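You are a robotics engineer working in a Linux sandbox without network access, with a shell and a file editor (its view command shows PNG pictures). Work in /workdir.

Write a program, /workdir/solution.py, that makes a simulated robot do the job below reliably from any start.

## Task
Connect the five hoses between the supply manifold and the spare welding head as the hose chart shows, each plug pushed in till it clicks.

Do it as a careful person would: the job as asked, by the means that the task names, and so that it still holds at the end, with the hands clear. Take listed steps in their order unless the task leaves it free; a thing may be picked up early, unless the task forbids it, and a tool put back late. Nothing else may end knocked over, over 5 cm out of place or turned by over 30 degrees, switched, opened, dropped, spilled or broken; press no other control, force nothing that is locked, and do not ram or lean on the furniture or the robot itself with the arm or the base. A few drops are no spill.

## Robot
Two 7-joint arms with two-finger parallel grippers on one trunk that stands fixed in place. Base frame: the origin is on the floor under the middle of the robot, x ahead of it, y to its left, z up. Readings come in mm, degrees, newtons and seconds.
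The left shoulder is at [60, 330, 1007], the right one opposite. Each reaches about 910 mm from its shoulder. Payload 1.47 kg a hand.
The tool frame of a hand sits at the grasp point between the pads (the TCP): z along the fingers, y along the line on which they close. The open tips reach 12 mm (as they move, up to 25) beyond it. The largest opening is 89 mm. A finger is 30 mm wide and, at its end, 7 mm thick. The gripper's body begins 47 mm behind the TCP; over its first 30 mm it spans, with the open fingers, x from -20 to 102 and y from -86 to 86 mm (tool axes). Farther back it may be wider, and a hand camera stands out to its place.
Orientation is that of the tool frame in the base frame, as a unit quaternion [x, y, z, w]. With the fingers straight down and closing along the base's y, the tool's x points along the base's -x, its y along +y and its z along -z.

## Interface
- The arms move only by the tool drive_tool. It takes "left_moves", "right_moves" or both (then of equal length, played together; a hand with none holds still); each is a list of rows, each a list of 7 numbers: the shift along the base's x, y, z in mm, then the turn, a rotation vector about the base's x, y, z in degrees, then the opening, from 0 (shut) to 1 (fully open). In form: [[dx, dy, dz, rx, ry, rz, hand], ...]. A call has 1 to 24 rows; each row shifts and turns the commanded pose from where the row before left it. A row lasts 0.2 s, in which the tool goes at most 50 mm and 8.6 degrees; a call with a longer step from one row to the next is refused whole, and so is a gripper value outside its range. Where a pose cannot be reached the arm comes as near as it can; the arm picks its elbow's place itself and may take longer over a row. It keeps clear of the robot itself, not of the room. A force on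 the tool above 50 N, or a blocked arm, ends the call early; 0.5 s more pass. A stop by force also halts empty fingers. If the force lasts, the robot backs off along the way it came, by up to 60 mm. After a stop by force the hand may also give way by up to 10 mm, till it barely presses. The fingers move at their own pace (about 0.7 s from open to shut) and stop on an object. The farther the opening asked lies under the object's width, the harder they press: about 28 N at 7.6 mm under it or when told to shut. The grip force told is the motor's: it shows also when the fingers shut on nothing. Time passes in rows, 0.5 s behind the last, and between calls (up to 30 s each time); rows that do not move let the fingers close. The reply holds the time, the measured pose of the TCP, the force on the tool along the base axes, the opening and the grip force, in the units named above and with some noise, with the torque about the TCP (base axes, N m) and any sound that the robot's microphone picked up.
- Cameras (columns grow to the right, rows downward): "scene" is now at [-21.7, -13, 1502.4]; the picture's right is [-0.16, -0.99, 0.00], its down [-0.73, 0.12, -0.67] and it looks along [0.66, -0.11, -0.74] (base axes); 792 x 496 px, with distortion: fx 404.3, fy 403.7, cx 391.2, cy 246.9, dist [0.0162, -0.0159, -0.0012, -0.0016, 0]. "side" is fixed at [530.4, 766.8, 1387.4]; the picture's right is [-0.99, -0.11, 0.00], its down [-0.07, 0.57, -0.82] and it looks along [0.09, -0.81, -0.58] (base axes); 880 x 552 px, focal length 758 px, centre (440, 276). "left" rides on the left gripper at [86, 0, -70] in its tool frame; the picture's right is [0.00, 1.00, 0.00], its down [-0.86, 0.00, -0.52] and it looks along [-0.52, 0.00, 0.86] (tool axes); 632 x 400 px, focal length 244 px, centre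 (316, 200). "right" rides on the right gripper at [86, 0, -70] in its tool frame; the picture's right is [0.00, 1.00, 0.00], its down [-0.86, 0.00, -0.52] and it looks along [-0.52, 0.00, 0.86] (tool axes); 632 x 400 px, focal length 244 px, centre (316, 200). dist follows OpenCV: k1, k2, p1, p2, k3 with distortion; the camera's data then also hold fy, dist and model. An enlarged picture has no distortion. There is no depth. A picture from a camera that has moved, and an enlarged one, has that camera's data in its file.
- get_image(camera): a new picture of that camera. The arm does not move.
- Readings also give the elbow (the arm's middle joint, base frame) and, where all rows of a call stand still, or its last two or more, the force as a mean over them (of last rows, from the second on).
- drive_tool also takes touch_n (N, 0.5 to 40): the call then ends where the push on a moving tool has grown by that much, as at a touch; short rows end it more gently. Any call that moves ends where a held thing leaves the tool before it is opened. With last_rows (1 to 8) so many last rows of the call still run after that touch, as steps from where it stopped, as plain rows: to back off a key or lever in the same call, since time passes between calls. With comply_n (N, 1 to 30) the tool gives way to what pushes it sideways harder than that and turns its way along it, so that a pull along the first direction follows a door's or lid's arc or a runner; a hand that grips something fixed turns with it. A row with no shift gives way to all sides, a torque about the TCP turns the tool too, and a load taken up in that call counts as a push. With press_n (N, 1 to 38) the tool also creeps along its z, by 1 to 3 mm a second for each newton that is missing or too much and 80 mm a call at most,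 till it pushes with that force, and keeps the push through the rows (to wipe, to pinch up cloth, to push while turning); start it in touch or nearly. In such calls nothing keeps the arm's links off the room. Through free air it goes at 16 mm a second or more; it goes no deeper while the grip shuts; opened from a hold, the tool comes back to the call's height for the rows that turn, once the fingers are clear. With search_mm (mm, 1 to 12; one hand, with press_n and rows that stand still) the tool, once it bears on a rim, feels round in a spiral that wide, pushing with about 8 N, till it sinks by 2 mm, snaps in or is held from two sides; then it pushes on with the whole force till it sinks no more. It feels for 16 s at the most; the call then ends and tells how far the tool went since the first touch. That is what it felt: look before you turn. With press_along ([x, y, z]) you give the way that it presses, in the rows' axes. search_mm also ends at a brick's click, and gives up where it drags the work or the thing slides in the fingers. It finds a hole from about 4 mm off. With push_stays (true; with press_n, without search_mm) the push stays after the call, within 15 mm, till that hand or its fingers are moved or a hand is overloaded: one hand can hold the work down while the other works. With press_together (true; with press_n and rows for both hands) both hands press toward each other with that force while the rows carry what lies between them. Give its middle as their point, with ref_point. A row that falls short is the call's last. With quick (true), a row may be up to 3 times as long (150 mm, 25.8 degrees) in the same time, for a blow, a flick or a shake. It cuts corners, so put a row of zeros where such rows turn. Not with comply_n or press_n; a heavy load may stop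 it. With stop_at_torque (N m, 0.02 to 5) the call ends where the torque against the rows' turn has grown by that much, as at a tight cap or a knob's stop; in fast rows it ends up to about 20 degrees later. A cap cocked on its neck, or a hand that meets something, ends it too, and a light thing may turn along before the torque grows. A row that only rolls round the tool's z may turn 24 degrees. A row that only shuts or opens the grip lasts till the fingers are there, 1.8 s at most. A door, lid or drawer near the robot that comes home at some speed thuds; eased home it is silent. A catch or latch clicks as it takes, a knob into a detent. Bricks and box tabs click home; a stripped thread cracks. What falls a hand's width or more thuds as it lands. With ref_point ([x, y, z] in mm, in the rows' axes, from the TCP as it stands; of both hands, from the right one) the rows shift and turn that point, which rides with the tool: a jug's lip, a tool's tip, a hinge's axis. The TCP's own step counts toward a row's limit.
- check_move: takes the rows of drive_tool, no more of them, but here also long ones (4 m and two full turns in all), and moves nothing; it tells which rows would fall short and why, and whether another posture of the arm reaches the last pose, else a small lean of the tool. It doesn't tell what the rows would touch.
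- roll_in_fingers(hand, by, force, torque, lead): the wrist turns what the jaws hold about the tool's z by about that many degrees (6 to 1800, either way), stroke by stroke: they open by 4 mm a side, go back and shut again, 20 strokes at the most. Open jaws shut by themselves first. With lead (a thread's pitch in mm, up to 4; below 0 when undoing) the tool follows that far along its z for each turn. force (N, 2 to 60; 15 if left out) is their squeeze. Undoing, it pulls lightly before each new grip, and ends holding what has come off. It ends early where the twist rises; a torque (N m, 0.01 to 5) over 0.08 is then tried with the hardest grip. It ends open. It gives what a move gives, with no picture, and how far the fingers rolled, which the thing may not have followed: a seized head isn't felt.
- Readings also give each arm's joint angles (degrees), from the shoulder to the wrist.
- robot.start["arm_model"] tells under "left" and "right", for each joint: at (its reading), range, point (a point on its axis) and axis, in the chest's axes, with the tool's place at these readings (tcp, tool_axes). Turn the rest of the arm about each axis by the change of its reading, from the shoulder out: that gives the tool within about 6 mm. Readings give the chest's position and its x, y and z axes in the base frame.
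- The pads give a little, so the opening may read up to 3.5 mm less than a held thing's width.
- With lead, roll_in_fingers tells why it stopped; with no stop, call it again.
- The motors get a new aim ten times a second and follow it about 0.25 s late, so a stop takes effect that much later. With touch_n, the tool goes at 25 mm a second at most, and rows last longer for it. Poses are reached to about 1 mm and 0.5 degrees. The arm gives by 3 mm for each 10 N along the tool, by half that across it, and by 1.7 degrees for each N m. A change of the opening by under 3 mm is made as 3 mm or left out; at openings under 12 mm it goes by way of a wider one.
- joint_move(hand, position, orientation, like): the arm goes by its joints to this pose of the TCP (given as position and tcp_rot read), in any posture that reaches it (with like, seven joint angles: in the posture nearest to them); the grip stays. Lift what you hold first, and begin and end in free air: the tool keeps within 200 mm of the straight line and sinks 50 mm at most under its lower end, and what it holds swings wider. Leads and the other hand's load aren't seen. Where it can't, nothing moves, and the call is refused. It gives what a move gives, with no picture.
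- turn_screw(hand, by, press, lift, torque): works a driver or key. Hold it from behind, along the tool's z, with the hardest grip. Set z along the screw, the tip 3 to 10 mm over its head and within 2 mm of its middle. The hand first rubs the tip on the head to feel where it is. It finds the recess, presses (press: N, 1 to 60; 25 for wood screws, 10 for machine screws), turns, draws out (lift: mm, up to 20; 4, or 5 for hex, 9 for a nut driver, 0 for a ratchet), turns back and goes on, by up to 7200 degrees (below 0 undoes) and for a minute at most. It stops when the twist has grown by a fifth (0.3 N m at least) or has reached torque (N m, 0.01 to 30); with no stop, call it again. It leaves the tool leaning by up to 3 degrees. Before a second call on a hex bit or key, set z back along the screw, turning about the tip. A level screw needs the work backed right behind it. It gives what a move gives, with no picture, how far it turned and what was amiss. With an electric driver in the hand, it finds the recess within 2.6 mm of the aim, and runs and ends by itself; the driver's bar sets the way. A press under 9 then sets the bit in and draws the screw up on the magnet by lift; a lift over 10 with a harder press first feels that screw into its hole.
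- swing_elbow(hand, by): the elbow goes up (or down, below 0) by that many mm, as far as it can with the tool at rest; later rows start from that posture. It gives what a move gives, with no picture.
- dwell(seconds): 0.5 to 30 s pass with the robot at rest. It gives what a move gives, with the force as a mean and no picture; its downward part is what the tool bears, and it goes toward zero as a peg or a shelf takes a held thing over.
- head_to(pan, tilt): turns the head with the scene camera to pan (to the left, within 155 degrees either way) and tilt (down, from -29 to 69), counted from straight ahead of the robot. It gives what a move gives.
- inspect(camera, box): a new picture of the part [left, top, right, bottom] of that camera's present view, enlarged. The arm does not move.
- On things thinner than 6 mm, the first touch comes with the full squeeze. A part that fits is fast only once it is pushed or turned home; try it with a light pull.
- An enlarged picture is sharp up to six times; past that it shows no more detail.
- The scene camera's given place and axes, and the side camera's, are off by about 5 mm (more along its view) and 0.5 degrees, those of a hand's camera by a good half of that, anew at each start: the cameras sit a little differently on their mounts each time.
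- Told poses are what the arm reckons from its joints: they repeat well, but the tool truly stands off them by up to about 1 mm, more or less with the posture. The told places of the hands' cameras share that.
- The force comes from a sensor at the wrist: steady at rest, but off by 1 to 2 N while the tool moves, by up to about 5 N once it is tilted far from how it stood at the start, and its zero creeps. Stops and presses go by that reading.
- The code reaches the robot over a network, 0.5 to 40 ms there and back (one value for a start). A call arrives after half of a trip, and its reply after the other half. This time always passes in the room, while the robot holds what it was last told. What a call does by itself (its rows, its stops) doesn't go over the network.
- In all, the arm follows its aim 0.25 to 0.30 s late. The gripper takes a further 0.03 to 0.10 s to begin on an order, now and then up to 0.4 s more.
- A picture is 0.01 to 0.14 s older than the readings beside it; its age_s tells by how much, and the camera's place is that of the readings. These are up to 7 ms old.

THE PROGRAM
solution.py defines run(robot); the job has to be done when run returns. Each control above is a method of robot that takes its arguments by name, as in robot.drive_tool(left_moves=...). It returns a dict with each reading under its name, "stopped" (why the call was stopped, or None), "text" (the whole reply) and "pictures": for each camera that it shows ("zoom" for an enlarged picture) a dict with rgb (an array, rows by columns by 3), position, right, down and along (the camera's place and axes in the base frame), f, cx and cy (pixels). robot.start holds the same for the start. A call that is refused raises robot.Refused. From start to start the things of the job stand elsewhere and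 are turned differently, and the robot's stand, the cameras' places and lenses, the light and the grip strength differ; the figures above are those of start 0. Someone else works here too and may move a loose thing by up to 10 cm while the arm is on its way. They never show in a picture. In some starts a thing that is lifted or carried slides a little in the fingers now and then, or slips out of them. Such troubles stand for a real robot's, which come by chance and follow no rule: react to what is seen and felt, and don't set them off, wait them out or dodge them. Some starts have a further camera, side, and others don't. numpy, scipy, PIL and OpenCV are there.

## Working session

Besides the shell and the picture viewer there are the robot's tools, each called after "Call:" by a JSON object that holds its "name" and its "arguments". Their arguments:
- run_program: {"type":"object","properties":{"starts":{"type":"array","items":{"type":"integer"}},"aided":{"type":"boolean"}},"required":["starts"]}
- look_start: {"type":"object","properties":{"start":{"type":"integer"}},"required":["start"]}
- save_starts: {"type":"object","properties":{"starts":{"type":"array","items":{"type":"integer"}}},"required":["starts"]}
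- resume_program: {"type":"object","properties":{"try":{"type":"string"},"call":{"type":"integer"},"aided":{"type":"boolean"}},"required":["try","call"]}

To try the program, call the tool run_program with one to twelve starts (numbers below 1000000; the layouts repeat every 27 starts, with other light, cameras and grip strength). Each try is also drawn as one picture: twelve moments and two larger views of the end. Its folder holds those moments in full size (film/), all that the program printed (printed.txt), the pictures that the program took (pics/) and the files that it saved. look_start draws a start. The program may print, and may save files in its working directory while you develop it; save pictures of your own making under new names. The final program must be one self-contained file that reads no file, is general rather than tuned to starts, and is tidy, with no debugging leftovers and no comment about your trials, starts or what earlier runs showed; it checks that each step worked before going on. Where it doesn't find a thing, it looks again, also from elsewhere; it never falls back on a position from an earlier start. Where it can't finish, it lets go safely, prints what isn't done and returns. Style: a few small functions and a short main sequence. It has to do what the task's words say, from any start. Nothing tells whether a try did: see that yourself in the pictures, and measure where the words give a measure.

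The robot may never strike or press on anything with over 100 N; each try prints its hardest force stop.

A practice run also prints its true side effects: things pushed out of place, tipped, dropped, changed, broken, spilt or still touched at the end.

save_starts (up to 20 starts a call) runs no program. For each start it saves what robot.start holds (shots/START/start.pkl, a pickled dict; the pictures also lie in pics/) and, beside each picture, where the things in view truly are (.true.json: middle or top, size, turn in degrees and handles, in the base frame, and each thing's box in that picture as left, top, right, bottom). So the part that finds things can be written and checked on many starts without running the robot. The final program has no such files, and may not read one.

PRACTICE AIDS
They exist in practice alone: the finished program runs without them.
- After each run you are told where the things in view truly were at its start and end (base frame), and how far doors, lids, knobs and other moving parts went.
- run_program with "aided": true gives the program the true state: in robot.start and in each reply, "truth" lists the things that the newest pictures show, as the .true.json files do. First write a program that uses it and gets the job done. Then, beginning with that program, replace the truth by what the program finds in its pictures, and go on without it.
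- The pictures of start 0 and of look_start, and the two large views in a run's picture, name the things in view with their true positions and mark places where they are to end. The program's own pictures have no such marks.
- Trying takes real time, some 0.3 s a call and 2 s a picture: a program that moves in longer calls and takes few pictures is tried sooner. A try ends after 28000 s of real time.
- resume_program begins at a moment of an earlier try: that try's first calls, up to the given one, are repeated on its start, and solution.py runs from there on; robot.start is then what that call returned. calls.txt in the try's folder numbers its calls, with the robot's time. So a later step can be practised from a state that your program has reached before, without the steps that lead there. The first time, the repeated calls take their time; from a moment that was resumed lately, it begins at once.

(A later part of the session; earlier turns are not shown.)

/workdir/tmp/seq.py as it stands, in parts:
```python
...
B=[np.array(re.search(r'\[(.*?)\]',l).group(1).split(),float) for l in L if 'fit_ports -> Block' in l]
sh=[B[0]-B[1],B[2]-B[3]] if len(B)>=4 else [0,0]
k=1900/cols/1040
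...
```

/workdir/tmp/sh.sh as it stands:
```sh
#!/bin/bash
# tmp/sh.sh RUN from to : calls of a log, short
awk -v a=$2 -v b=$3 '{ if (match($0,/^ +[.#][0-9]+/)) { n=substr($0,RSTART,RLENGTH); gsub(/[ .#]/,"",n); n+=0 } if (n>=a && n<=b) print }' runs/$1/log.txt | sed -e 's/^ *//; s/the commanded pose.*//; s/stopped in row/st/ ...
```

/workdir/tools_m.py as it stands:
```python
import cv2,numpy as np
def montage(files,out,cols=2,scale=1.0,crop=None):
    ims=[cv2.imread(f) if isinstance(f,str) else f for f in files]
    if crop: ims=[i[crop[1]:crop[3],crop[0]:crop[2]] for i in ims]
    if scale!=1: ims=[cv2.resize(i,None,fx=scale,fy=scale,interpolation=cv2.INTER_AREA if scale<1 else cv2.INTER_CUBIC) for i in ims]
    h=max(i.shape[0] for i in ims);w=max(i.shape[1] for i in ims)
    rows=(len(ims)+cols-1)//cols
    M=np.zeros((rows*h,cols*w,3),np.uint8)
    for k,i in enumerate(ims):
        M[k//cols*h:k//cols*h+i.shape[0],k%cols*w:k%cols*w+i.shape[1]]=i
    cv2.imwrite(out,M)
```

View /workdir/tmp/a.png

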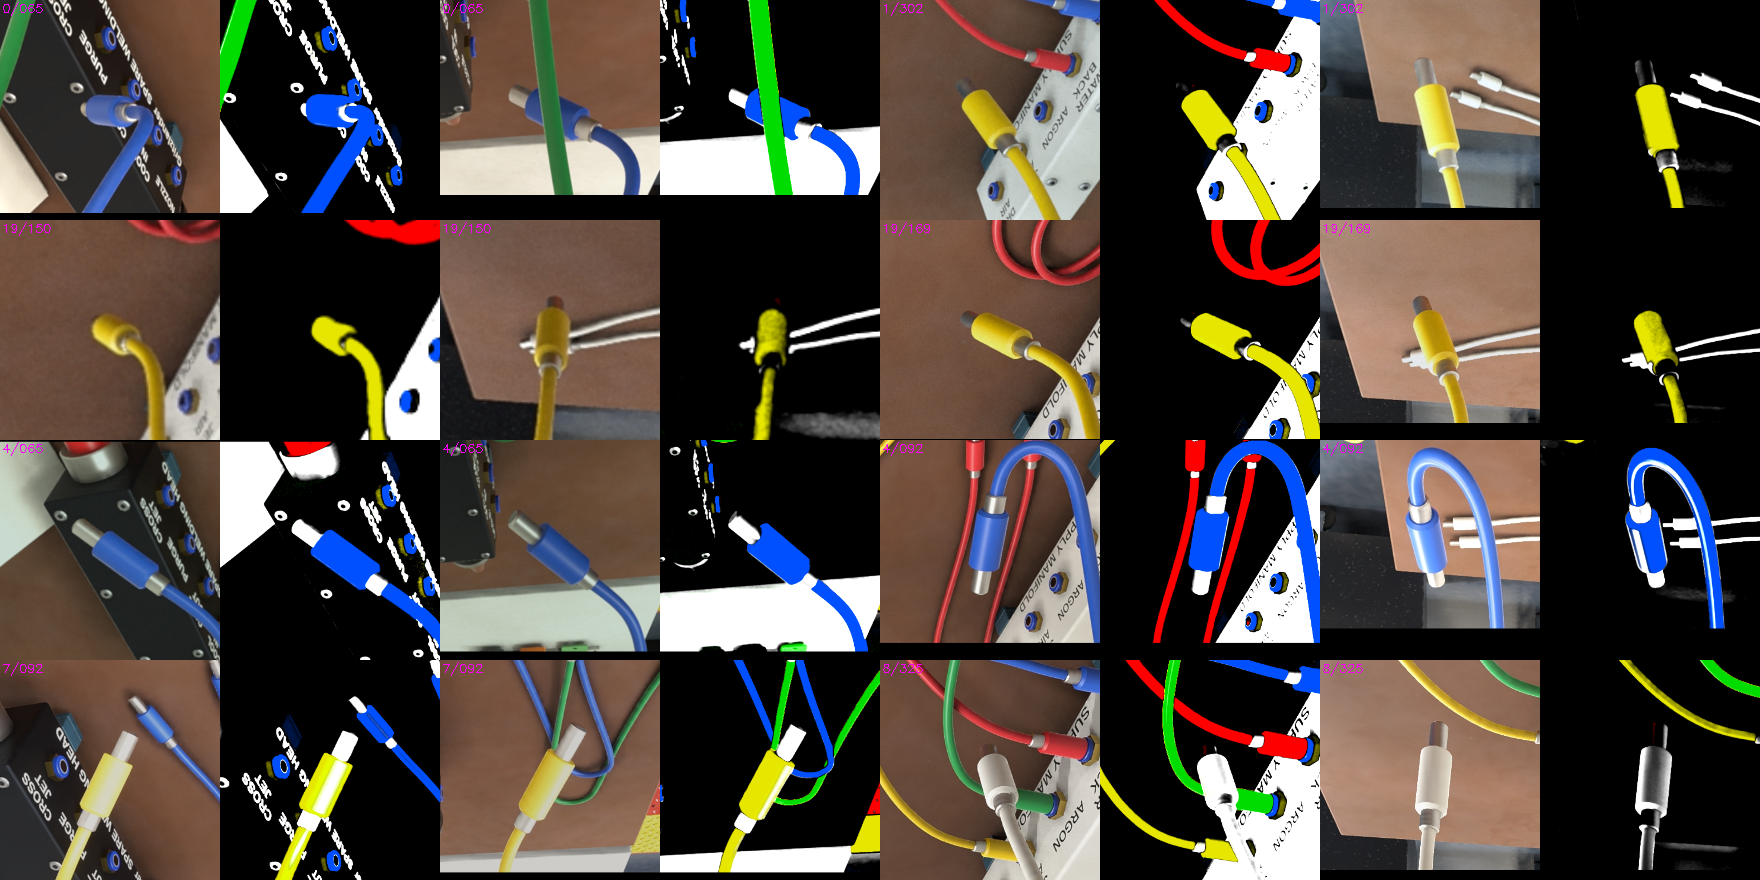

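```bash
cd /workdir && tmp/sh.sh 028_start2 26 48; python3 tmp/seq.py 028_start2 0 3 3; ls runs/028_start2/film; cp tmp/a.png tmp/b.png; python3 - <<'E'
import sys;sys.path.insert(0,'/workdir')
from tools_m import montage
import glob
f=sorted(glob.glob('/workdir/runs/028_start2/film/*'))
montage(f[:4],'/workdir/tmp/a.png',cols=2,scale=0.8)
E
```

```text
.26 inspect scene p10 
#26 t34 buried_hoses -> {'blue'} 
#26 t34 best_spot -> Spot(3.9 yellow right->plug [ 656. -109.] az90 tilt12 Plug([ 656. -104. 747.] yaw90 pitch0 1.05)) 
.27 t38 r n12 d[ 276.4 371.3 -112.7] -> [616.3,-108.7,887] F[0.2,0,0] gap88.7 
.28 get_image right p11 
#28 t38 confirm_spot -> Spot(4 yellow right->plug [ 656. -107.] az90 tilt12 Plug([ 656. -102.7 747. ] yaw90 pitch0 1.05)) 
.29 t42 r n14 d[-60.3 -33.8 -4.4] -> [556.3,-143,882.9] F[-0.6,-0.3,-0.2] gap88.7 
.30 inspect right p12 
.31 t43 r n3 d[99.7 0.5 -0.3] -> [656.1,-142.4,882.6] F[0.1,0.4,0.2] gap88.7 
.32 inspect right p13 
#32 t43 fit_sleeve -> Plug([ 655.8 -101. 747.2] yaw88.8 pitch-0.5 0.94) ERR [ 0.9 -2. 0.1] tilt 90
.33 t45 r n1 d[ -0.5 31.6 -12.6] -> [655.6,-110.5,869.7] F[-0.2,-0.2,-0.1] gap24.9 
.34 t48 r n3 d[ -0. -0.3 -57.1] T7 -> [655.5,-110.7,812.6] F[-0.2,-0.1,0.1] gap24.9 
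.35 t53 r n24 d[ 0.1 -0.1 -49.4] T4 -> [656,-110.7,767.7] F[0,0,0.6] gap24.9 ['st 24 (right hand): TOUCH; 
.36 t54 r n1 d[0. 0. 0.] -> [655.9,-110.8,767.8] F[-0.3,-0.2,0.4] gap13.7 
.37 t56 r n3 d[ 0. 0. 25.] T7 -> [655.7,-111.2,792.5] F[0,0,-0.3] gap13.7 
.38 t60 r n9 d[-45.7 0.4 77.5] T7 -> [610,-111.2,869.8] F[0.1,-0.4,-0.7] gap13.7 
.39 t70 r n24 d[ 0. 161.3 172.6] T7 -> [609.8,50.2,1042.9] F[0.1,-0.3,-0.5] gap13.7 
.40 t74 r n8 d[ 0. 53.8 57.6] T7 -> [609.7,103.7,1100.5] F[-0.4,-0.4,-0.3] gap13.7 
#41 t84 SOUND ['heard: thud,thud']
.41 t84 r n24 d[ 0.2 -86.2 221.7] T7 -> [610.1,17.1,1321.7] F[0,-0.3,-0.4] gap13.7 ['heard: thud,thud']
.42 t91 r n16 d[ 0.1 -57.5 147.8] T7 -> [610,-40.8,1467.7] F[0.1,-0.7,-0.3] gap13.7 
.43 t95 l n15 d[ 105.6 -397.5 213.9] -> [444.5,82.7,1214.7] F[0.3,-0.1,0] gap88.7 
.44 inspect left p14 [('y',[628,-22,1473],153),('y',[613,-74,907],5),('w',[459,-72,7],90),('w',[586,-239,7],90)]
.45 t98 l n7 d[184. 65.2 -84.4] -> [628.3,147,1130] F[-0.1,-0.4,0.2] gap88.7 
.46 inspect left p15 [('y',[628,-22,1474],153),('y',[613,-74,907],5),('w',[459,-72,7],90),('w',[586,-239,7],90)]
#46 t98 fit_sleeve -> Plug([612.1 -74.1 912.1] yaw97.5 pitch-87.2 0.71) ERR [-0.9 0.2 -0.9] tilt 5
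.47 t100 l n7 d[-145.2 -142.4 -17.2] -> [484.6,6.1,1113] F[0.1,0.1,0.1] gap88.7 
.48 inspect left p16 [('y',[628,-22,1474],153),('y',[613,-74,907],5),('w',[459,-72,7],90),('w',[586,-239,7],90)]
00_0s.png
01_29s.png
02_70s.png
03_120s.png
04_193s.png
05_279s.png
06_351s.png
07_501s.png
08_700s.png
09_876s.png
10_1026s.png
11_1151s.png
```

View /workdir/tmp/b.png

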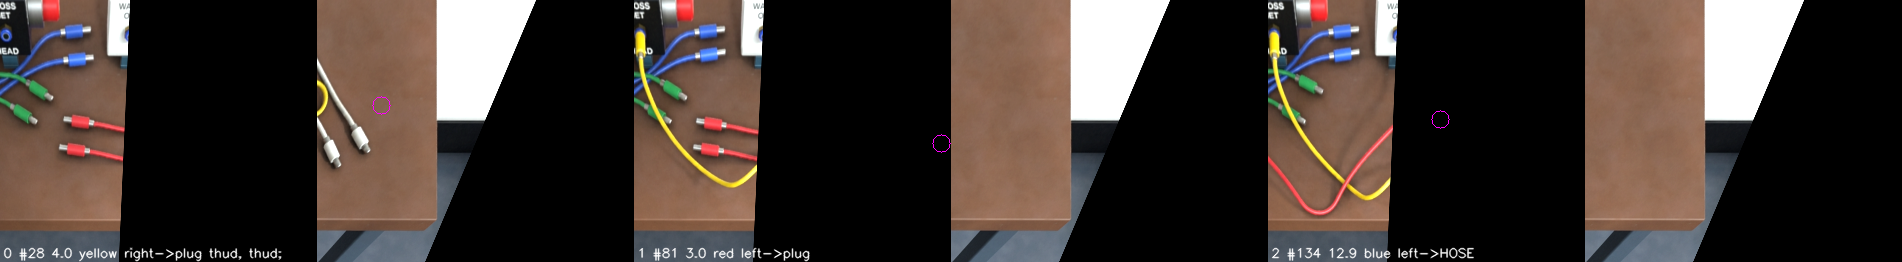

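View /workdir/tmp/a.png

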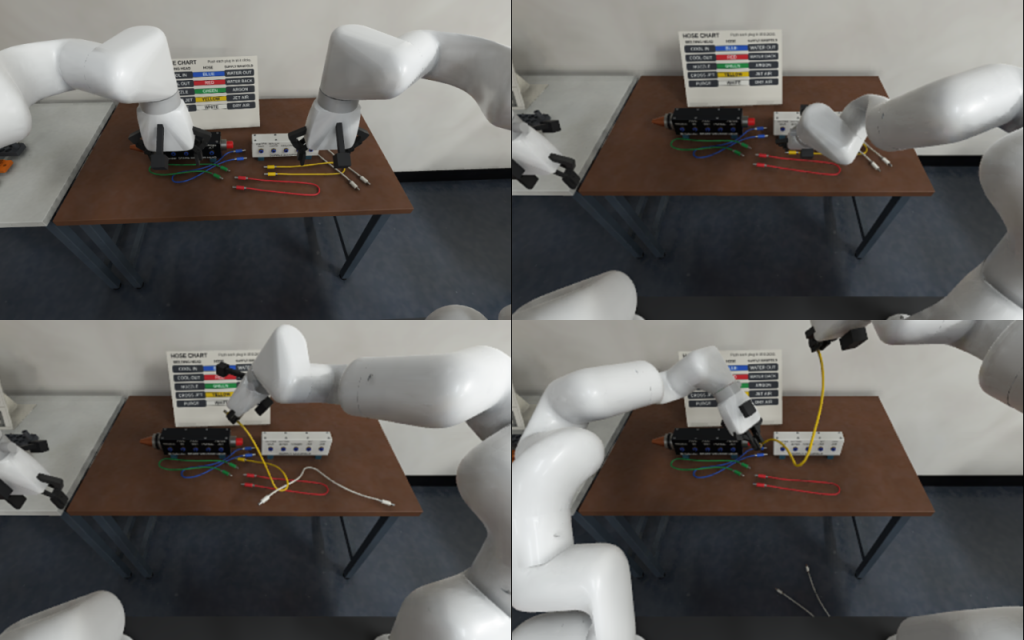

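```bash
cd /workdir && sed -i 's/sh=\[B\[0\]-B\[1\],B\[2\]-B\[3\]\]/sh=[B[0]-B[2],B[1]-B[3]]/' tmp/seq.py && python3 tmp/seq.py 028_start2 0 1 1 && cp tmp/a.png tmp/b.png && python3 tmp/seq.py 028_start4 0 4 2; cat tmp/survey.py | head -30
```

```text
import sys,re;sys.path.insert(0,'/workdir/tmp')
from off import *
runs={int(r.split('start')[1]):r.split('/')[-1] for r in sorted(glob.glob('runs/02[345]_start*'))}
def shifts(run):
    L=open(f'runs/{run}/log.txt').read().split('\n')
    B=[np.array(re.search(r'\[(.*?)\]',l).group(1).split(),float) for l in L if 'fit_ports -> Block' in l]
    return [B[0]-B[1],B[2]-B[3]] if len(B)>=4 else [0,0]
def rect(f,d,Q):
    c=load(f);ax=np.array([c['right'],c['down'],c['along']]);o=np.array(c['position'])+d
    l=(Q-o)@ax.T;uv=(np.array([c['cx'],c['cy']])-.5+c['f']*l[...,:2]/l[...,2:]).astype(np.float32)
    return cv2.remap(cv2.GaussianBlur(np.asarray(c['rgb'])[...,::-1].copy(),(0,0),.6),uv[...,0],uv[...,1],cv2.INTER_LINEAR)
if __name__=='__main__':
    lo,hi=int(sys.argv[1]),int(sys.argv[2]);cols=3
    k=1900/cols/1040
    P=grid(np.arange(930,420,-1/k),np.arange(520,-520,-1/k),[745])[:,:,0];h=P.shape[1]//2
    out=[]
    for s in range(lo,hi):
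        fs=pics(runs[s]);sh=shifts(runs[s])
        im=np.hstack([rect(fs[9],sh[0],P[:,:h]),rect(fs[10],sh[1],P[:,h:])]);im=np.clip(im*1.25,0,255).astype(np.uint8)
        cv2.putText(im,str(s),(3,im.shape[0]-5),0,.6,(255,255,255),1,cv2.LINE_AA);out.append(im)
    out+=[out[0]*0]*(-len(out)%cols)
    cv2.imwrite('tmp/a.png',np.vstack([np.hstack(out[i:i+cols]) for i in range(0,len(out),cols)]))
```

View /workdir/tmp/b.png

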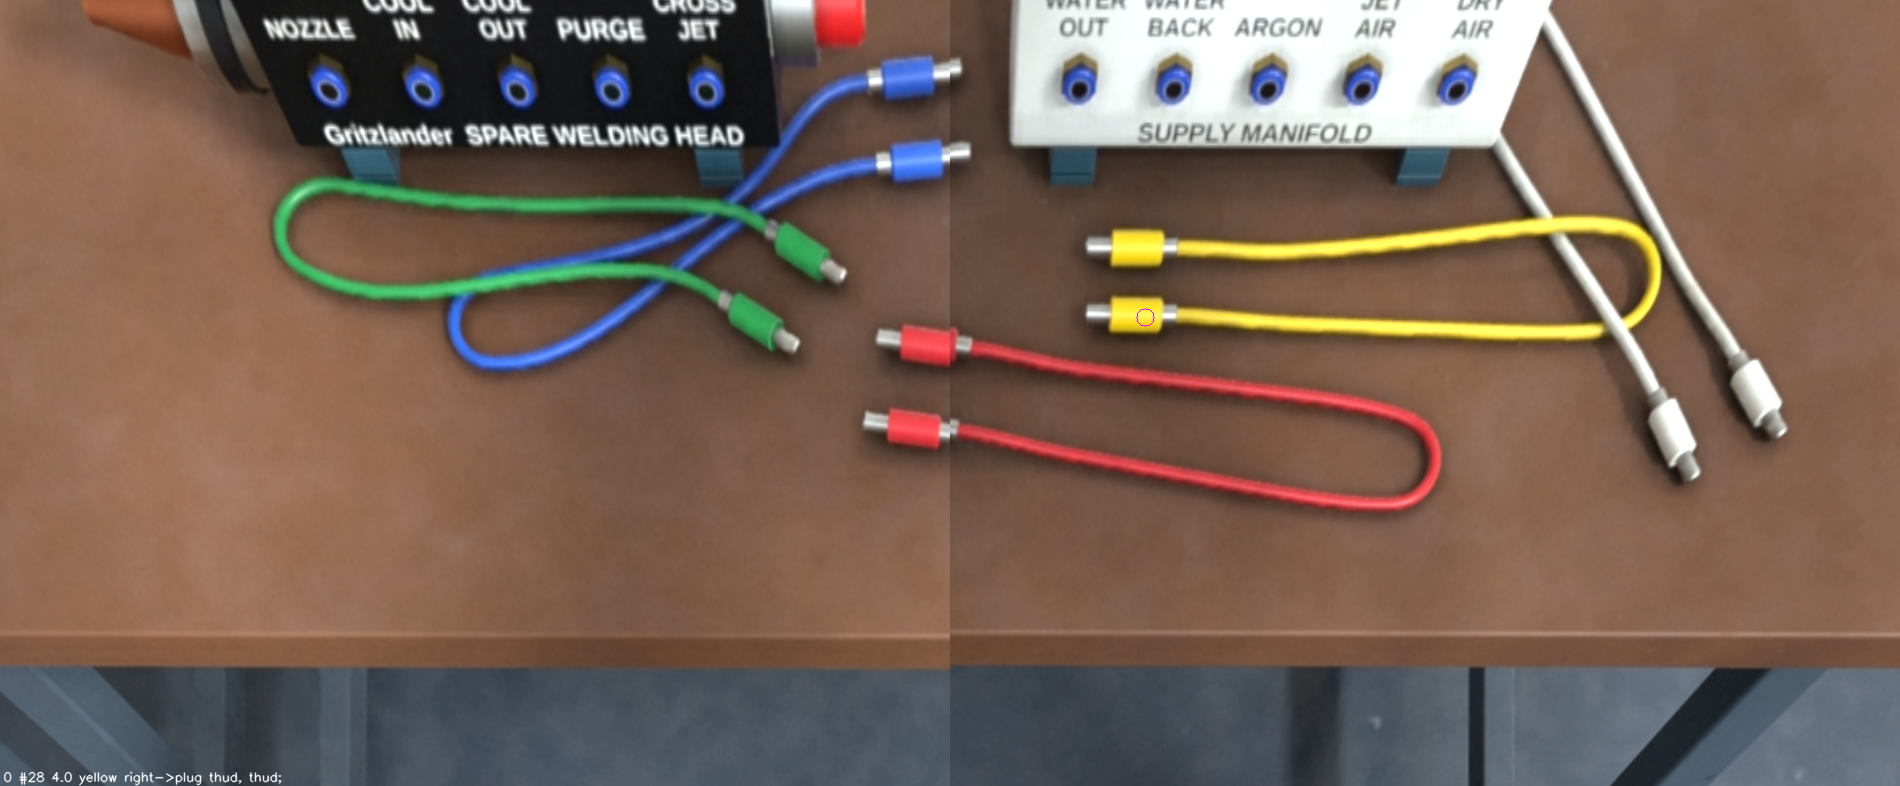

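View /workdir/tmp/a.png

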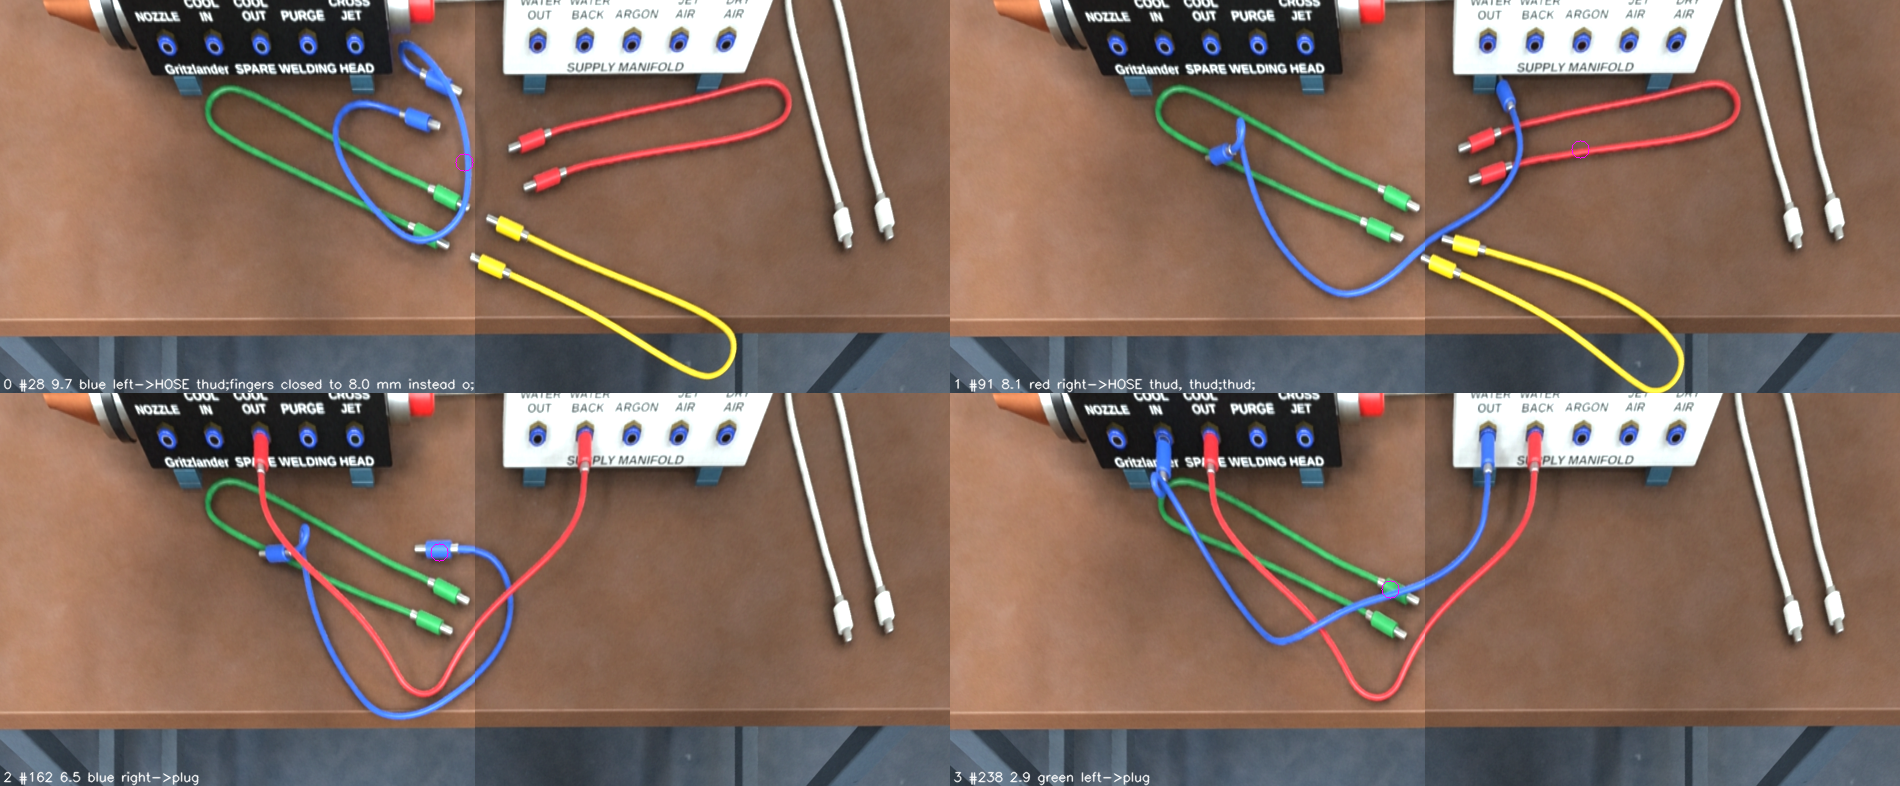

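```bash
cd /workdir && python3 tmp/survey.py 0 15 && cp tmp/a.png tmp/b.png && python3 tmp/survey.py 15 27
```

```text
(no output)
```

View /workdir/tmp/b.png

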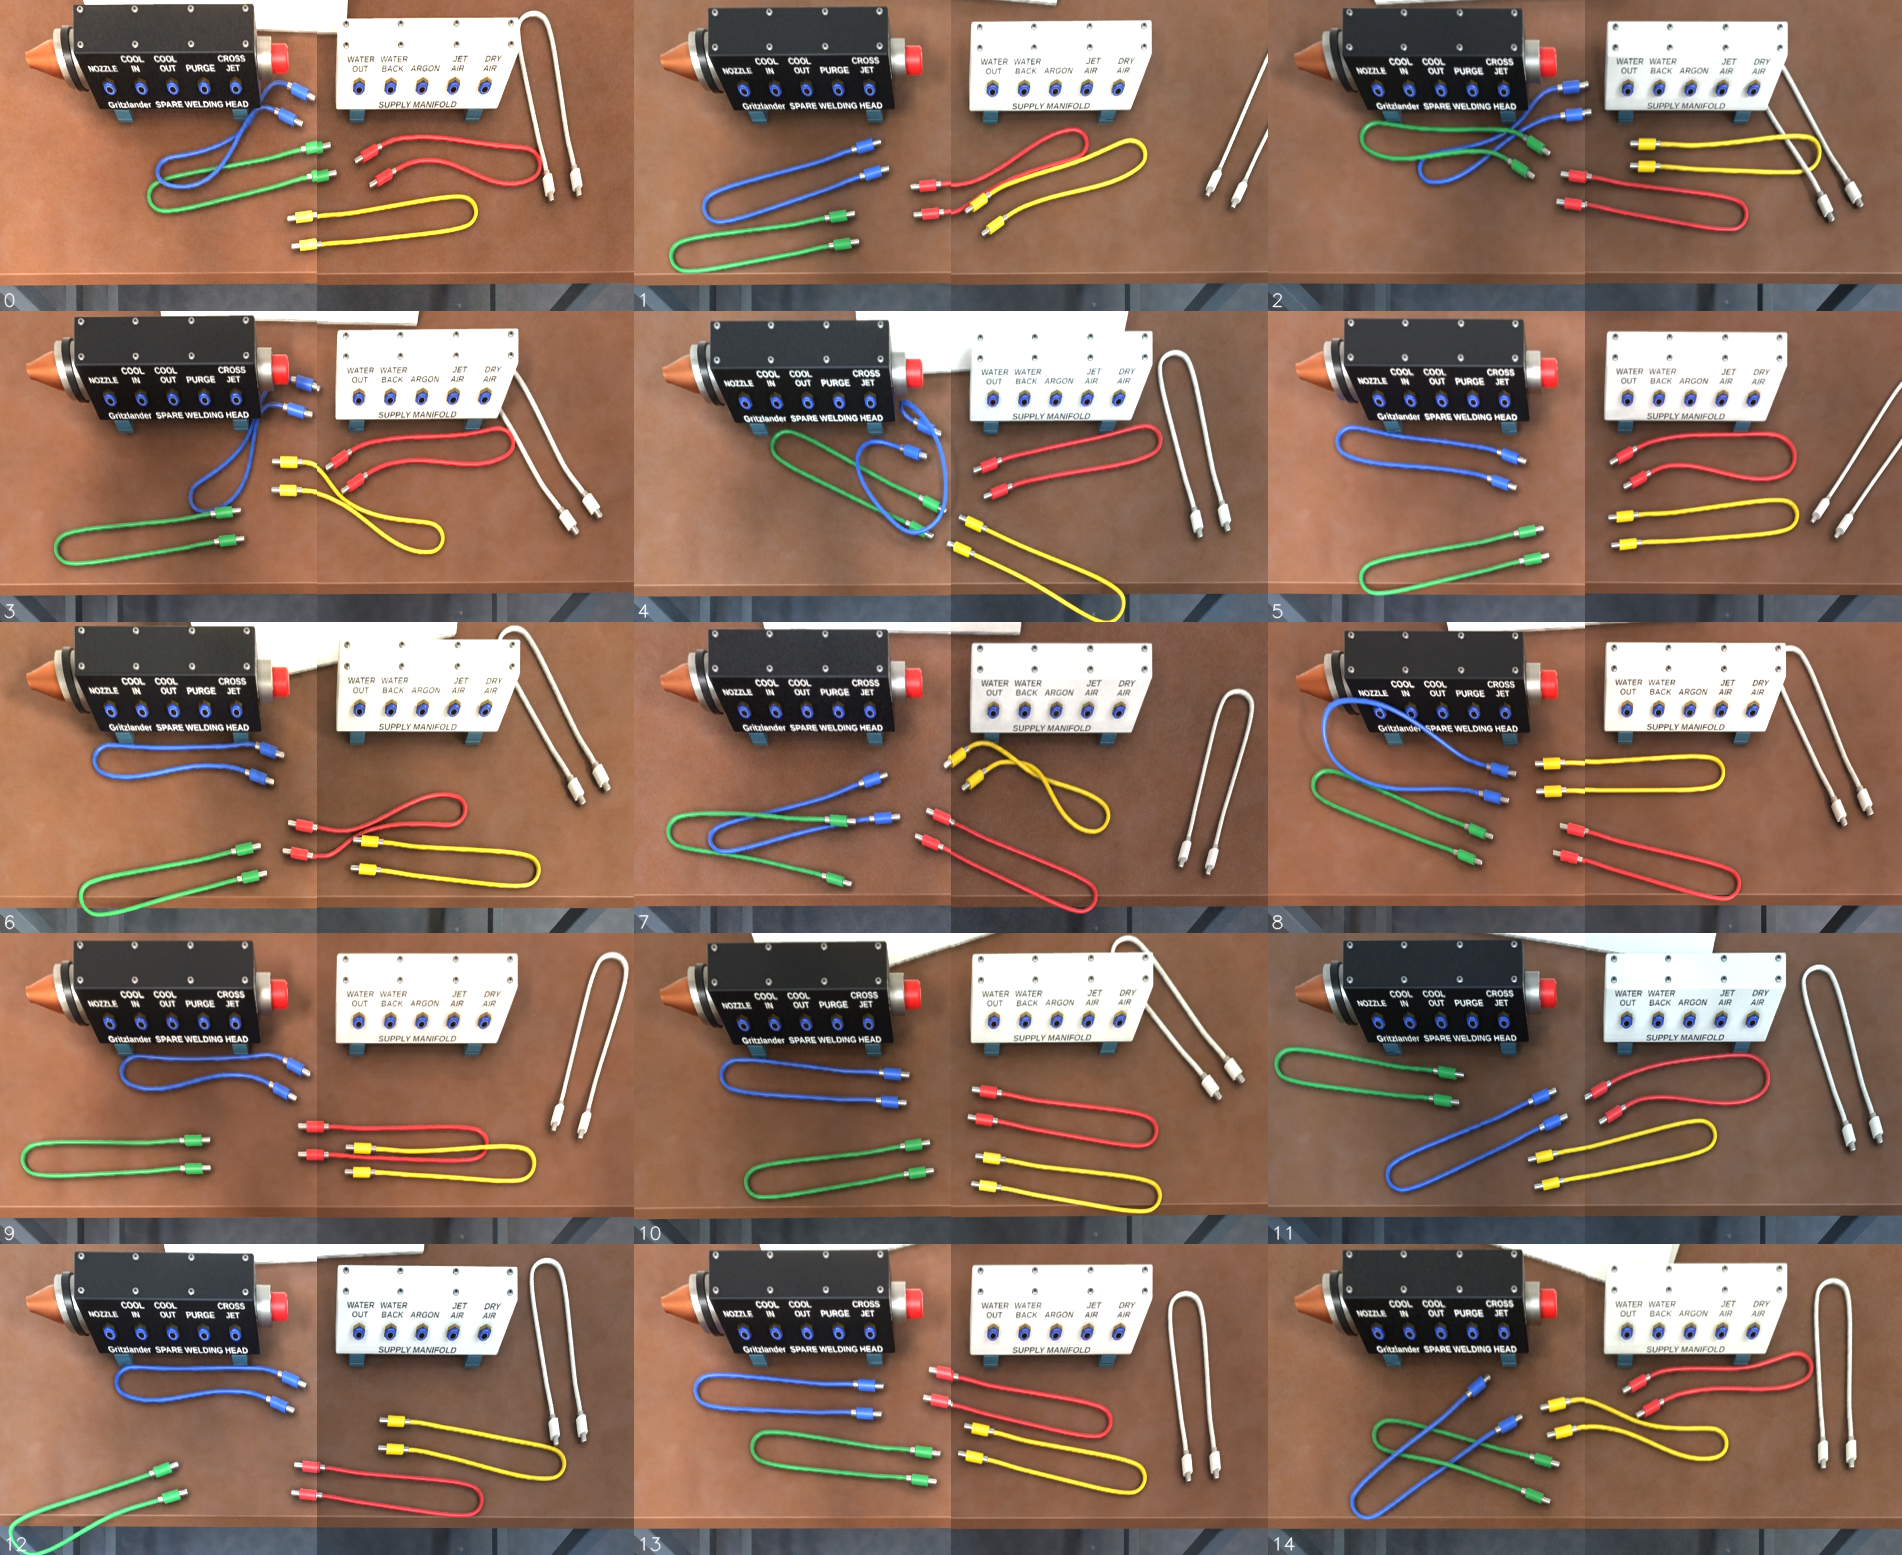

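View /workdir/tmp/a.png

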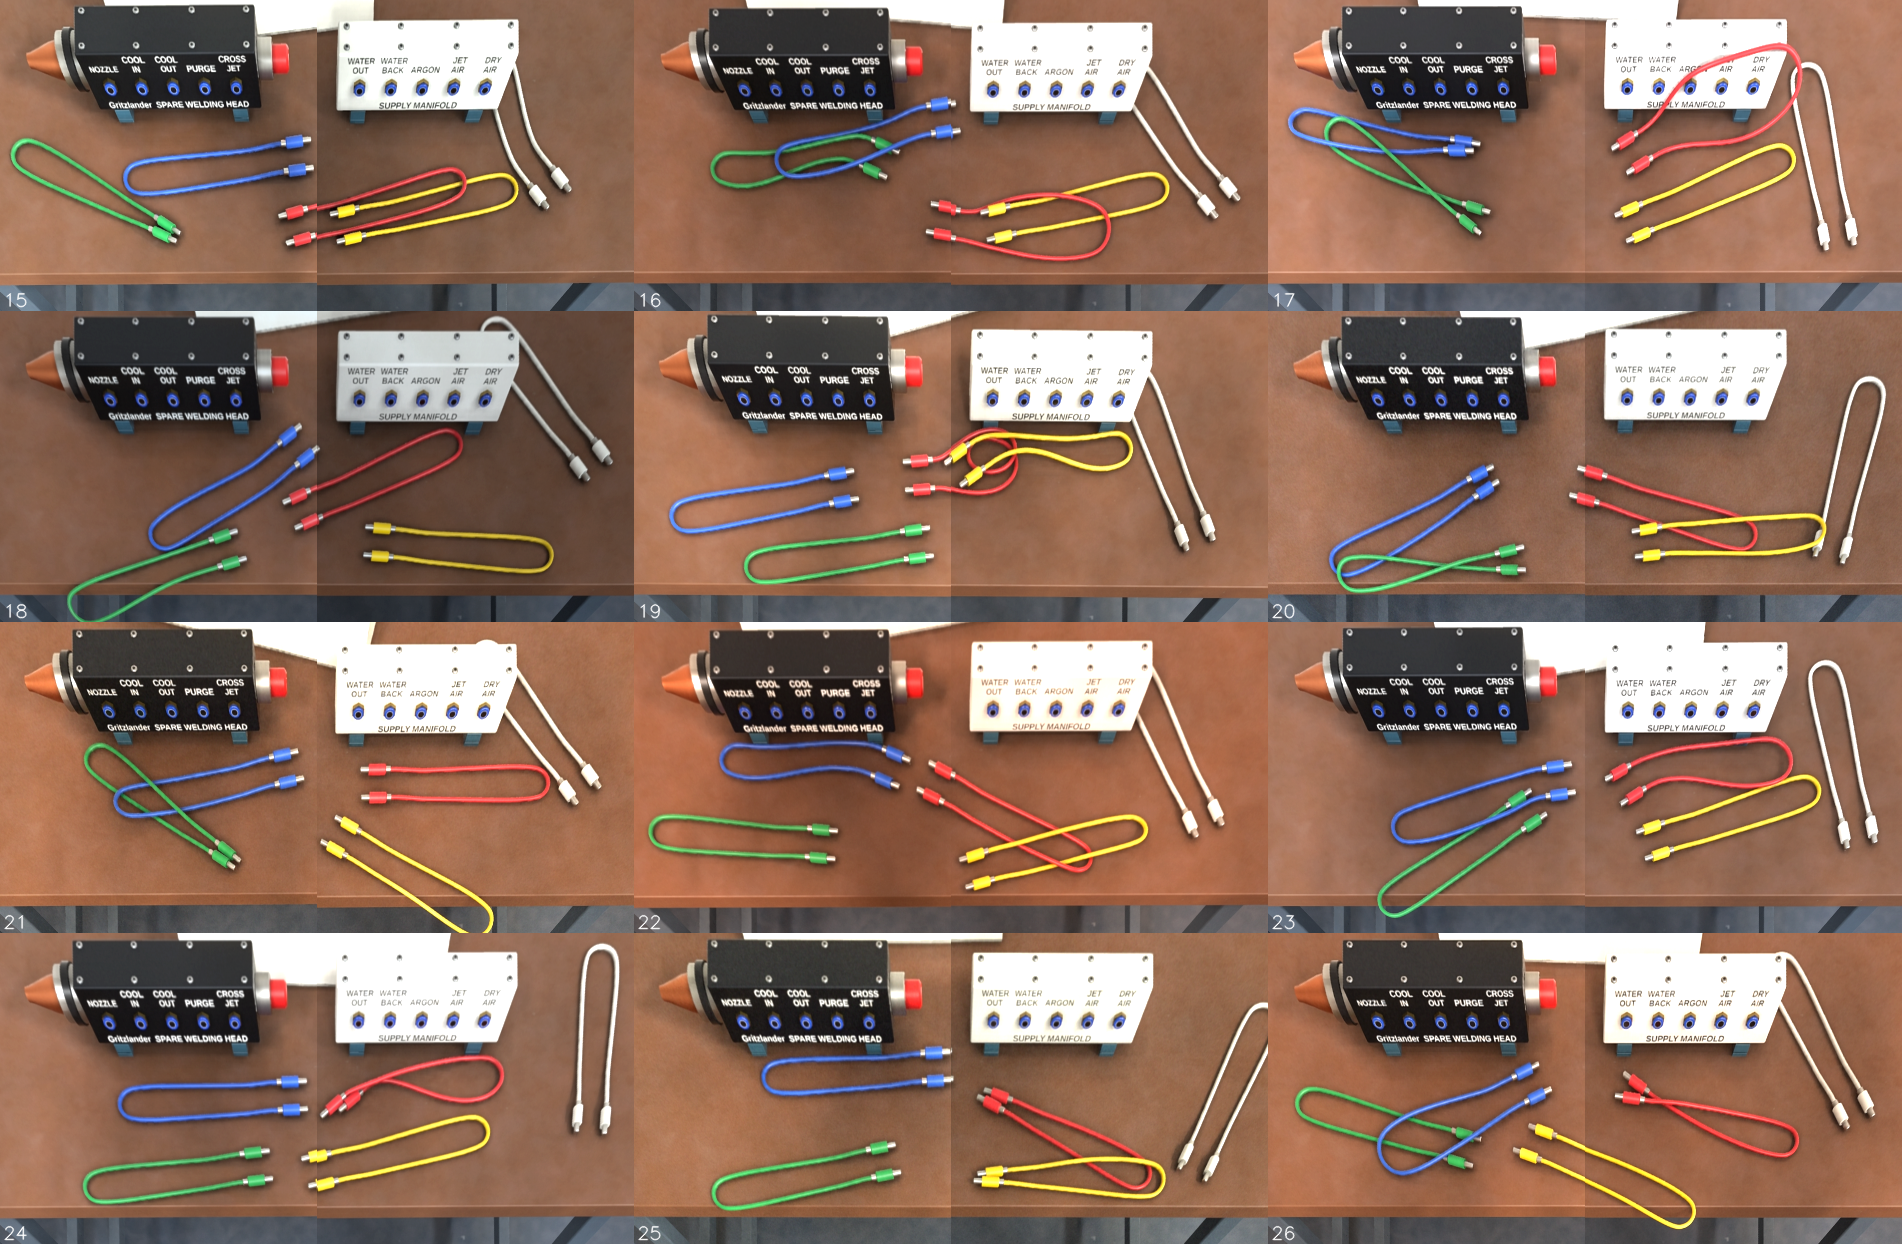

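```bash
cd /workdir && for a in "1 37 44" "19 37 44" "21 37 45" "21 171 178" "13 241 247" "0 195 201" "7 288 294" "19 173 179"; do set -- $a; echo "== $1"; W=170 tmp/sh.sh 028_start$1 $2 $3 q | grep -v '^#'; done
```

```text
== 1
.37 t52 l n3 d[ 0. 0. 25.] T7 -> [642.7,137.8,792.5] F[0.3,0.2,-0.3] gap14.1 q[-16,43,37,98,-20,41,-46] 
.38 t56 l n9 d[-32.7 0.4 77.5] T7 -> [610.4,137.9,869.9] F[0.5,0.2,-0.2] gap14.1 q[-22,30,43,105,-14,46,-48] 
.39 t66 l n24 d[ -0.3 -159.7 178.1] T7 -> [610.9,-22.6,1047.3] F[0.4,0.2,-0.8] gap14.1 q[-12,18,48,101,-3,35,-20] 
.40 t69 l n7 d[ -0.1 -46.6 52. ] T7 -> [610.4,-70.3,1099.9] F[0.7,0.3,-0.8] gap14.1 q[-4,17,43,96,-9,32,-5] 
.41 t79 l n24 d[ -0.2 67.9 227.8] T7 -> [612.4,-6.1,1313.3] F[1.9,1.2,-6.4] gap14.1 q[-18,1,47,89,25,34,-30] ['st 24 (left hand): TOUCH; 
setback: the left hand did not arrive (st 24 (left hand): the force on the tool changed by as much as was asked; 
.42 t80 r n1 d[ 0.7 -0.9 0.6] -> [340.3,-480.5,1000.2] F[0.5,-0.7,0.1] gap88.8 q[15,-39,-34,139,-21,76,-7] 
.43 t84 l n10 d[ 7.6 -93.9 0. ] T7 -> [619,-100.3,1314.1] F[0.4,0.6,-0.4] gap14.1 q[1,16,44,76,-7,32,-4] 
.44 t95 l n24 d[ 0.7 196.6 -133.9] T7 -> [618.9,96.6,1180.1] F[0.3,0.2,-0.7] gap14.1 q[-1,1,30,95,-24,52,40] 
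== 19
.37 t56 l n3 d[ 0. 0. 25.] T7 -> [615.6,188.1,792.6] F[-0.1,0,-0.7] gap14 q[-34,45,52,107,-33,43,-48] 
.38 t59 l n8 d[-5.6 0.3 77.4] T7 -> [610,188.8,869.8] F[0.1,0.2,-0.5] gap14 q[-40,37,59,106,-26,51,-51] 
.39 t69 l n24 d[ 0. -158.9 172.6] T7 -> [610.1,29.8,1043.2] F[0.2,0,-0.2] gap14 q[-38,22,70,105,-10,37,-22] 
.40 t73 l n8 d[ 0. -53. 57.6] T7 -> [610.1,-22.9,1100.7] F[0,-0.1,-0.3] gap14 q[-28,17,65,102,-12,31,-6] 
.41 t83 l n24 d[ -0.1 39.7 233.2] T7 -> [610.8,15.2,1317.6] F[1,0.8,-6] gap14 q[-67,13,103,92,3,31,-18] ['st 24 (left hand): TOUCH; 
setback: the left hand did not arrive (st 24 (left hand): the force on the tool changed by as much as was asked; 
.42 t83 r n1 d[ 0.7 -0.1 0.6] -> [341.4,-480.3,1000.2] F[0.1,-0.2,0.1] gap88.8 q[-2,-34,-21,140,-12,72,-17] 
.43 t89 l n12 d[ 9.2 -115.2 0. ] T7 -> [619.6,-100.2,1318.4] F[0.1,-0.1,0] gap14 q[-10,20,59,75,-20,33,2] 
.44 t99 l n24 d[ 0.3 196.5 -137. ] T7 -> [620,97.7,1181.1] F[-0.1,-0.2,-0.3] gap14 q[-17,2,46,95,-25,52,41] 
== 21
.37 t57 l n3 d[ 0. 0. 25.] T7 -> [662.4,58,792.2] F[-0.1,-0.2,-0.3] gap14 q[-15,59,53,82,-42,53,-35] 
.38 t61 l n10 d[-52.4 -0.1 77.8] T7 -> [610.8,58.9,870.5] F[-0.1,-0.2,-0.4] gap14 q[-24,46,60,96,-36,54,-33] 
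.39 t71 l n24 d[ -0.6 -157.8 172.1] T7 -> [610,-100.2,1042.9] F[0.1,-0.7,-0.1] gap14 q[-10,36,62,88,-34,43,2] 
.40 t75 l n8 d[ -0.2 -52.6 57.4] T7 -> [610.7,-153,1101] F[0.3,-0.7,-0.3] gap14 q[2,34,54,80,-38,41,16] 
.41 t85 l n24 d[ -0.4 110.3 210.9] T7 -> [611.7,-42.6,1311.4] F[0.5,-0.6,-2.2] gap14 q[-39,20,85,85,-19,33,0] 
.42 t86 l n18 d[ -0.3 82.7 158.1] T7 -> [612.2,-34.6,1324.6] F[1.7,-0.8,-6.9] gap14 q[-42,20,87,85,-18,32,-2] ['st 3 (left hand): TOUCH; 
setback: the left hand did not arrive (st 3 (left hand): the force on the tool changed by as much as was asked; 
.43 t88 r n1 d[ 0.2 -0.6 0.1] -> [340.6,-479.9,999.6] F[0.1,0,0.1] gap88.9 q[-2,-34,-21,140,-13,72,-16] 
.44 t91 l n7 d[ 7.8 -65.4 0. ] T7 -> [619.1,-99.8,1324.5] F[1.6,0.2,-7.9] gap14 q[-14,24,67,73,-29,35,7] 
.45 t101 l n24 d[ 0.6 190.4 -137.3] T7 -> [617.7,89.5,1188.9] F[0.3,-0.4,-0.6] gap14 q[-27,1,56,95,-25,51,40] 
== 21
.171 t446 l n24 d[ 0.1 -0. -49.2] T4 -> [553.9,-37.5,767.8] F[0.4,0.4,0.8] gap25.2 q[18,49,31,86,-41,60,123] ['st 22 (left hand): TOUCH; 
.172 t446 l n1 d[0. 0. 0.] -> [553.9,-37.5,767.9] F[0.3,0.1,0.6] gap13.6 q[18,49,31,86,-41,60,123] 
.173 t448 l n3 d[ 0. 0. 25.] T7 -> [553.5,-37.1,792.9] F[0.3,0.5,-0.2] gap13.6 q[17,46,31,86,-39,62,122] 
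.174 t452 l n9 d[26.5 -0.4 77.1] T7 -> [579.4,-37.1,870.2] F[0.1,0.4,-0.8] gap13.6 q[18,44,32,76,-35,72,116] 
.175 t460 l n24 d[ 24.5 148.6 183.8] T7 -> [597.2,71.9,1002] F[1,0.7,-4.4] gap13.6 q[-14,10,45,111,-31,41,48] ['st 19 (left hand): TOUCH; 
setback: the left hand did not arrive (st 19 (left hand): the force on the tool changed by as much as was asked; 
.176 t461 r n1 d[-2.1 -0.8 0.5] -> [339.6,-479.8,1000.7] F[-0.1,-0.3,-0.6] gap88.9 q[-20,-32,-7,140,-4,71,-25] 
.177 t471 l n24 d[ 16.1 217.5 -86.1] T7 -> [612.5,287.5,915.2] F[0.3,-3.8,-1.5] gap13.6 q[-20,18,30,106,-20,56,75] 
.178 t473 l n10 d[ 6.7 90.6 -35.9] T7 -> [615.1,301.2,904.6] F[0.7,-4.8,-1.6] gap14 q[-23,21,31,105,-18,56,78] ['st 4 (left hand): TOUCH; 
== 13
.241 t626 l n1 d[0. 0. 0.] -> [543.4,65.4,769.7] F[-0.2,0.9,0.7] gap14 q[-10,37,37,113,-17,35,-63] 
.242 t628 l n3 d[ 0. 0. 25.] T7 -> [543.1,65.5,794.4] F[0,0.9,-0.1] gap14 q[-11,34,39,113,-15,38,-64] 
.243 t632 l n9 d[36.9 -0.1 75.6] T7 -> [579.3,65.7,870] F[-0.6,0.9,-0.4] gap14 q[-12,32,42,102,-12,51,-66] 
.244 t637 l n24 d[ 23. -160. 172.5] T7 -> [589.5,9.3,932.5] F[0.7,3.6,-2.1] gap14 q[-10,29,43,98,-4,49,-53] ['st 10 (left hand): TOUCH; 
setback: the left hand did not arrive (st 10 (left hand): the force on the tool changed by as much as was asked; 
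.245 t638 r n1 d[-0.2 -0.5 0.1] -> [339,-480.8,999.9] F[0.1,0,0.6] gap88.5 q[-33,-32,4,140,2,71,-31] 
.246 t648 l n24 d[ 19.3 234.1 -33.2] T7 -> [608.3,242.8,898.6] F[-0.2,0.5,0.3] gap14 q[-4,16,15,110,-11,48,37] 
.247 t655 l n14 d[ 11.2 136.6 -19.3] T7 -> [619,379.3,879.4] F[-0.4,0.6,0] gap14 q[-7,22,2,102,-1,55,76] 
== 0
.195 t507 r n1 d[0. 0. 0.] -> [626.7,-35.7,767.3] F[0,-0.5,0.1] gap5.3 q[1,48,35,91,-42,46,38] 
.196 t508 r n3 d[ 0. 0. 25.] T7 -> [626.1,-35.3,792.1] F[0.3,-0.7,-0.3] gap5.3 q[0,46,36,91,-40,48,37] 
.197 t512 r n8 d[-16.1 -0.4 77.9] T7 -> [610.5,-36.2,869.6] F[0.1,-0.6,-1.5] gap5.3 q[-3,37,40,93,-34,54,34] 
.198 t519 r n24 d[ -0.5 57.3 230.4] T7 -> [611,-2.5,1004.5] F[2.4,0.1,-5.2] gap5.3 q[-16,22,54,102,-28,40,16] ['st 15 (right hand): TOUCH; 
setback: the right hand did not arrive (st 15 (right hand): the force on the tool changed by as much as was asked; 
.199 t520 l n1 d[-0.9 -0.1 -0.4] -> [340.5,480.2,1000.1] F[0,0.1,0.1] gap88.7 q[-62,-36,28,140,16,74,-44] 
.200 t530 r n24 d[ 5.4 -226.5 -74.7] T7 -> [614.7,-228.2,930.4] F[0.2,0.1,-0.5] gap5.3 q[-17,18,34,106,-22,55,62] 
.201 t537 r n16 d[ 3.6 -151. -49.8] T7 -> [619.2,-378.1,881] F[0.4,0.6,0.1] gap5.3 q[-26,24,24,102,-12,57,82] 
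== 7
.288 t735 l n1 d[0. 0. 0.] -> [562.7,135.3,765.3] F[0.2,-0.6,-0.4] gap5.3 q[-4,33,27,112,-23,40,66] 
.289 t737 l n3 d[ 0. 0. 25.] T7 -> [561.8,135.5,789.8] F[-1.1,-1.4,-0.7] gap5.3 q[-5,30,28,112,-20,43,65] 
.290 t740 l n9 d[18.2 -0.2 80.2] T7 -> [579.8,134.9,870.1] F[-0.5,-0.6,-0.9] gap5.3 q[-6,25,30,104,-15,55,61] 
.291 t744 l n24 d[ 27.9 101.6 212.2] T7 -> [590,167.9,934.7] F[2.1,0.2,-5.7] gap5.3 q[-12,12,32,112,-17,48,37] ['st 9 (left hand): TOUCH; 
setback: the left hand did not arrive (st 9 (left hand): the force on the tool changed by as much as was asked; 
.292 t745 r n1 d[-0.8 -0.7 -0.2] -> [340.1,-480,1000.1] F[-0.3,0.3,-0.1] gap88.9 q[-22,-32,-5,140,-3,71,-26] 
.293 t749 l n23 d[ 30. 212.1 -54.7] T7 -> [598.9,230.5,919.2] F[0.5,-4.3,-2.1] gap5.3 q[-13,14,27,110,-15,51,52] ['st 9 (left hand): TOUCH; 
.294 t750 l n1 d[0. 0. 0.] -> [599,230.7,918.8] F[0.6,-0.7,0.3] gap25.1 q[-13,14,27,110,-15,51,52] 
== 19
.173 t475 r n1 d[0. 0. 0.] -> [634.3,-28.1,765.1] F[0,-0.4,0.2] gap5.7 q[4,55,35,78,-34,57,-37] 
.174 t477 r n3 d[ 0. 0. 25.] T7 -> [633.8,-27.4,790] F[-0.1,-0.4,-0.3] gap5.7 q[4,52,35,78,-32,60,-38] 
.175 t481 r n9 d[-23.8 -0.7 80. ] T7 -> [610.1,-28.2,870.9] F[-0.1,-0.3,-0.3] gap5.7 q[1,42,39,82,-28,65,-38] 
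.176 t485 r n24 d[ -0.1 161.2 177.4] T7 -> [611.4,24.1,929.9] F[0.4,-3.3,-2.1] gap5.7 q[1,39,42,81,-21,60,-29] ['st 10 (right hand): TOUCH; 
setback: the right hand did not arrive (st 10 (right hand): the force on the tool changed by as much as was asked; 
.177 t486 l n1 d[1.2 0.3 0.2] -> [340.5,479.3,999.9] F[0,0.1,0.1] gap88.8 q[-26,-31,-2,140,-1,71,-27] 
.178 t496 r n24 d[ 5. -236.5 -29.2] T7 -> [615.4,-211.5,901.3] F[-0.1,1.7,-0.4] gap5.7 q[-5,20,20,104,-12,53,38] 
.179 t499 r n17 d[ 3.6 -167.6 -20.7] T7 -> [616.7,-256.2,894.7] F[0.1,3.6,-1.1] gap5.7 q[-6,20,16,105,-10,54,51] ['st 7 (right hand): TOUCH; 
```

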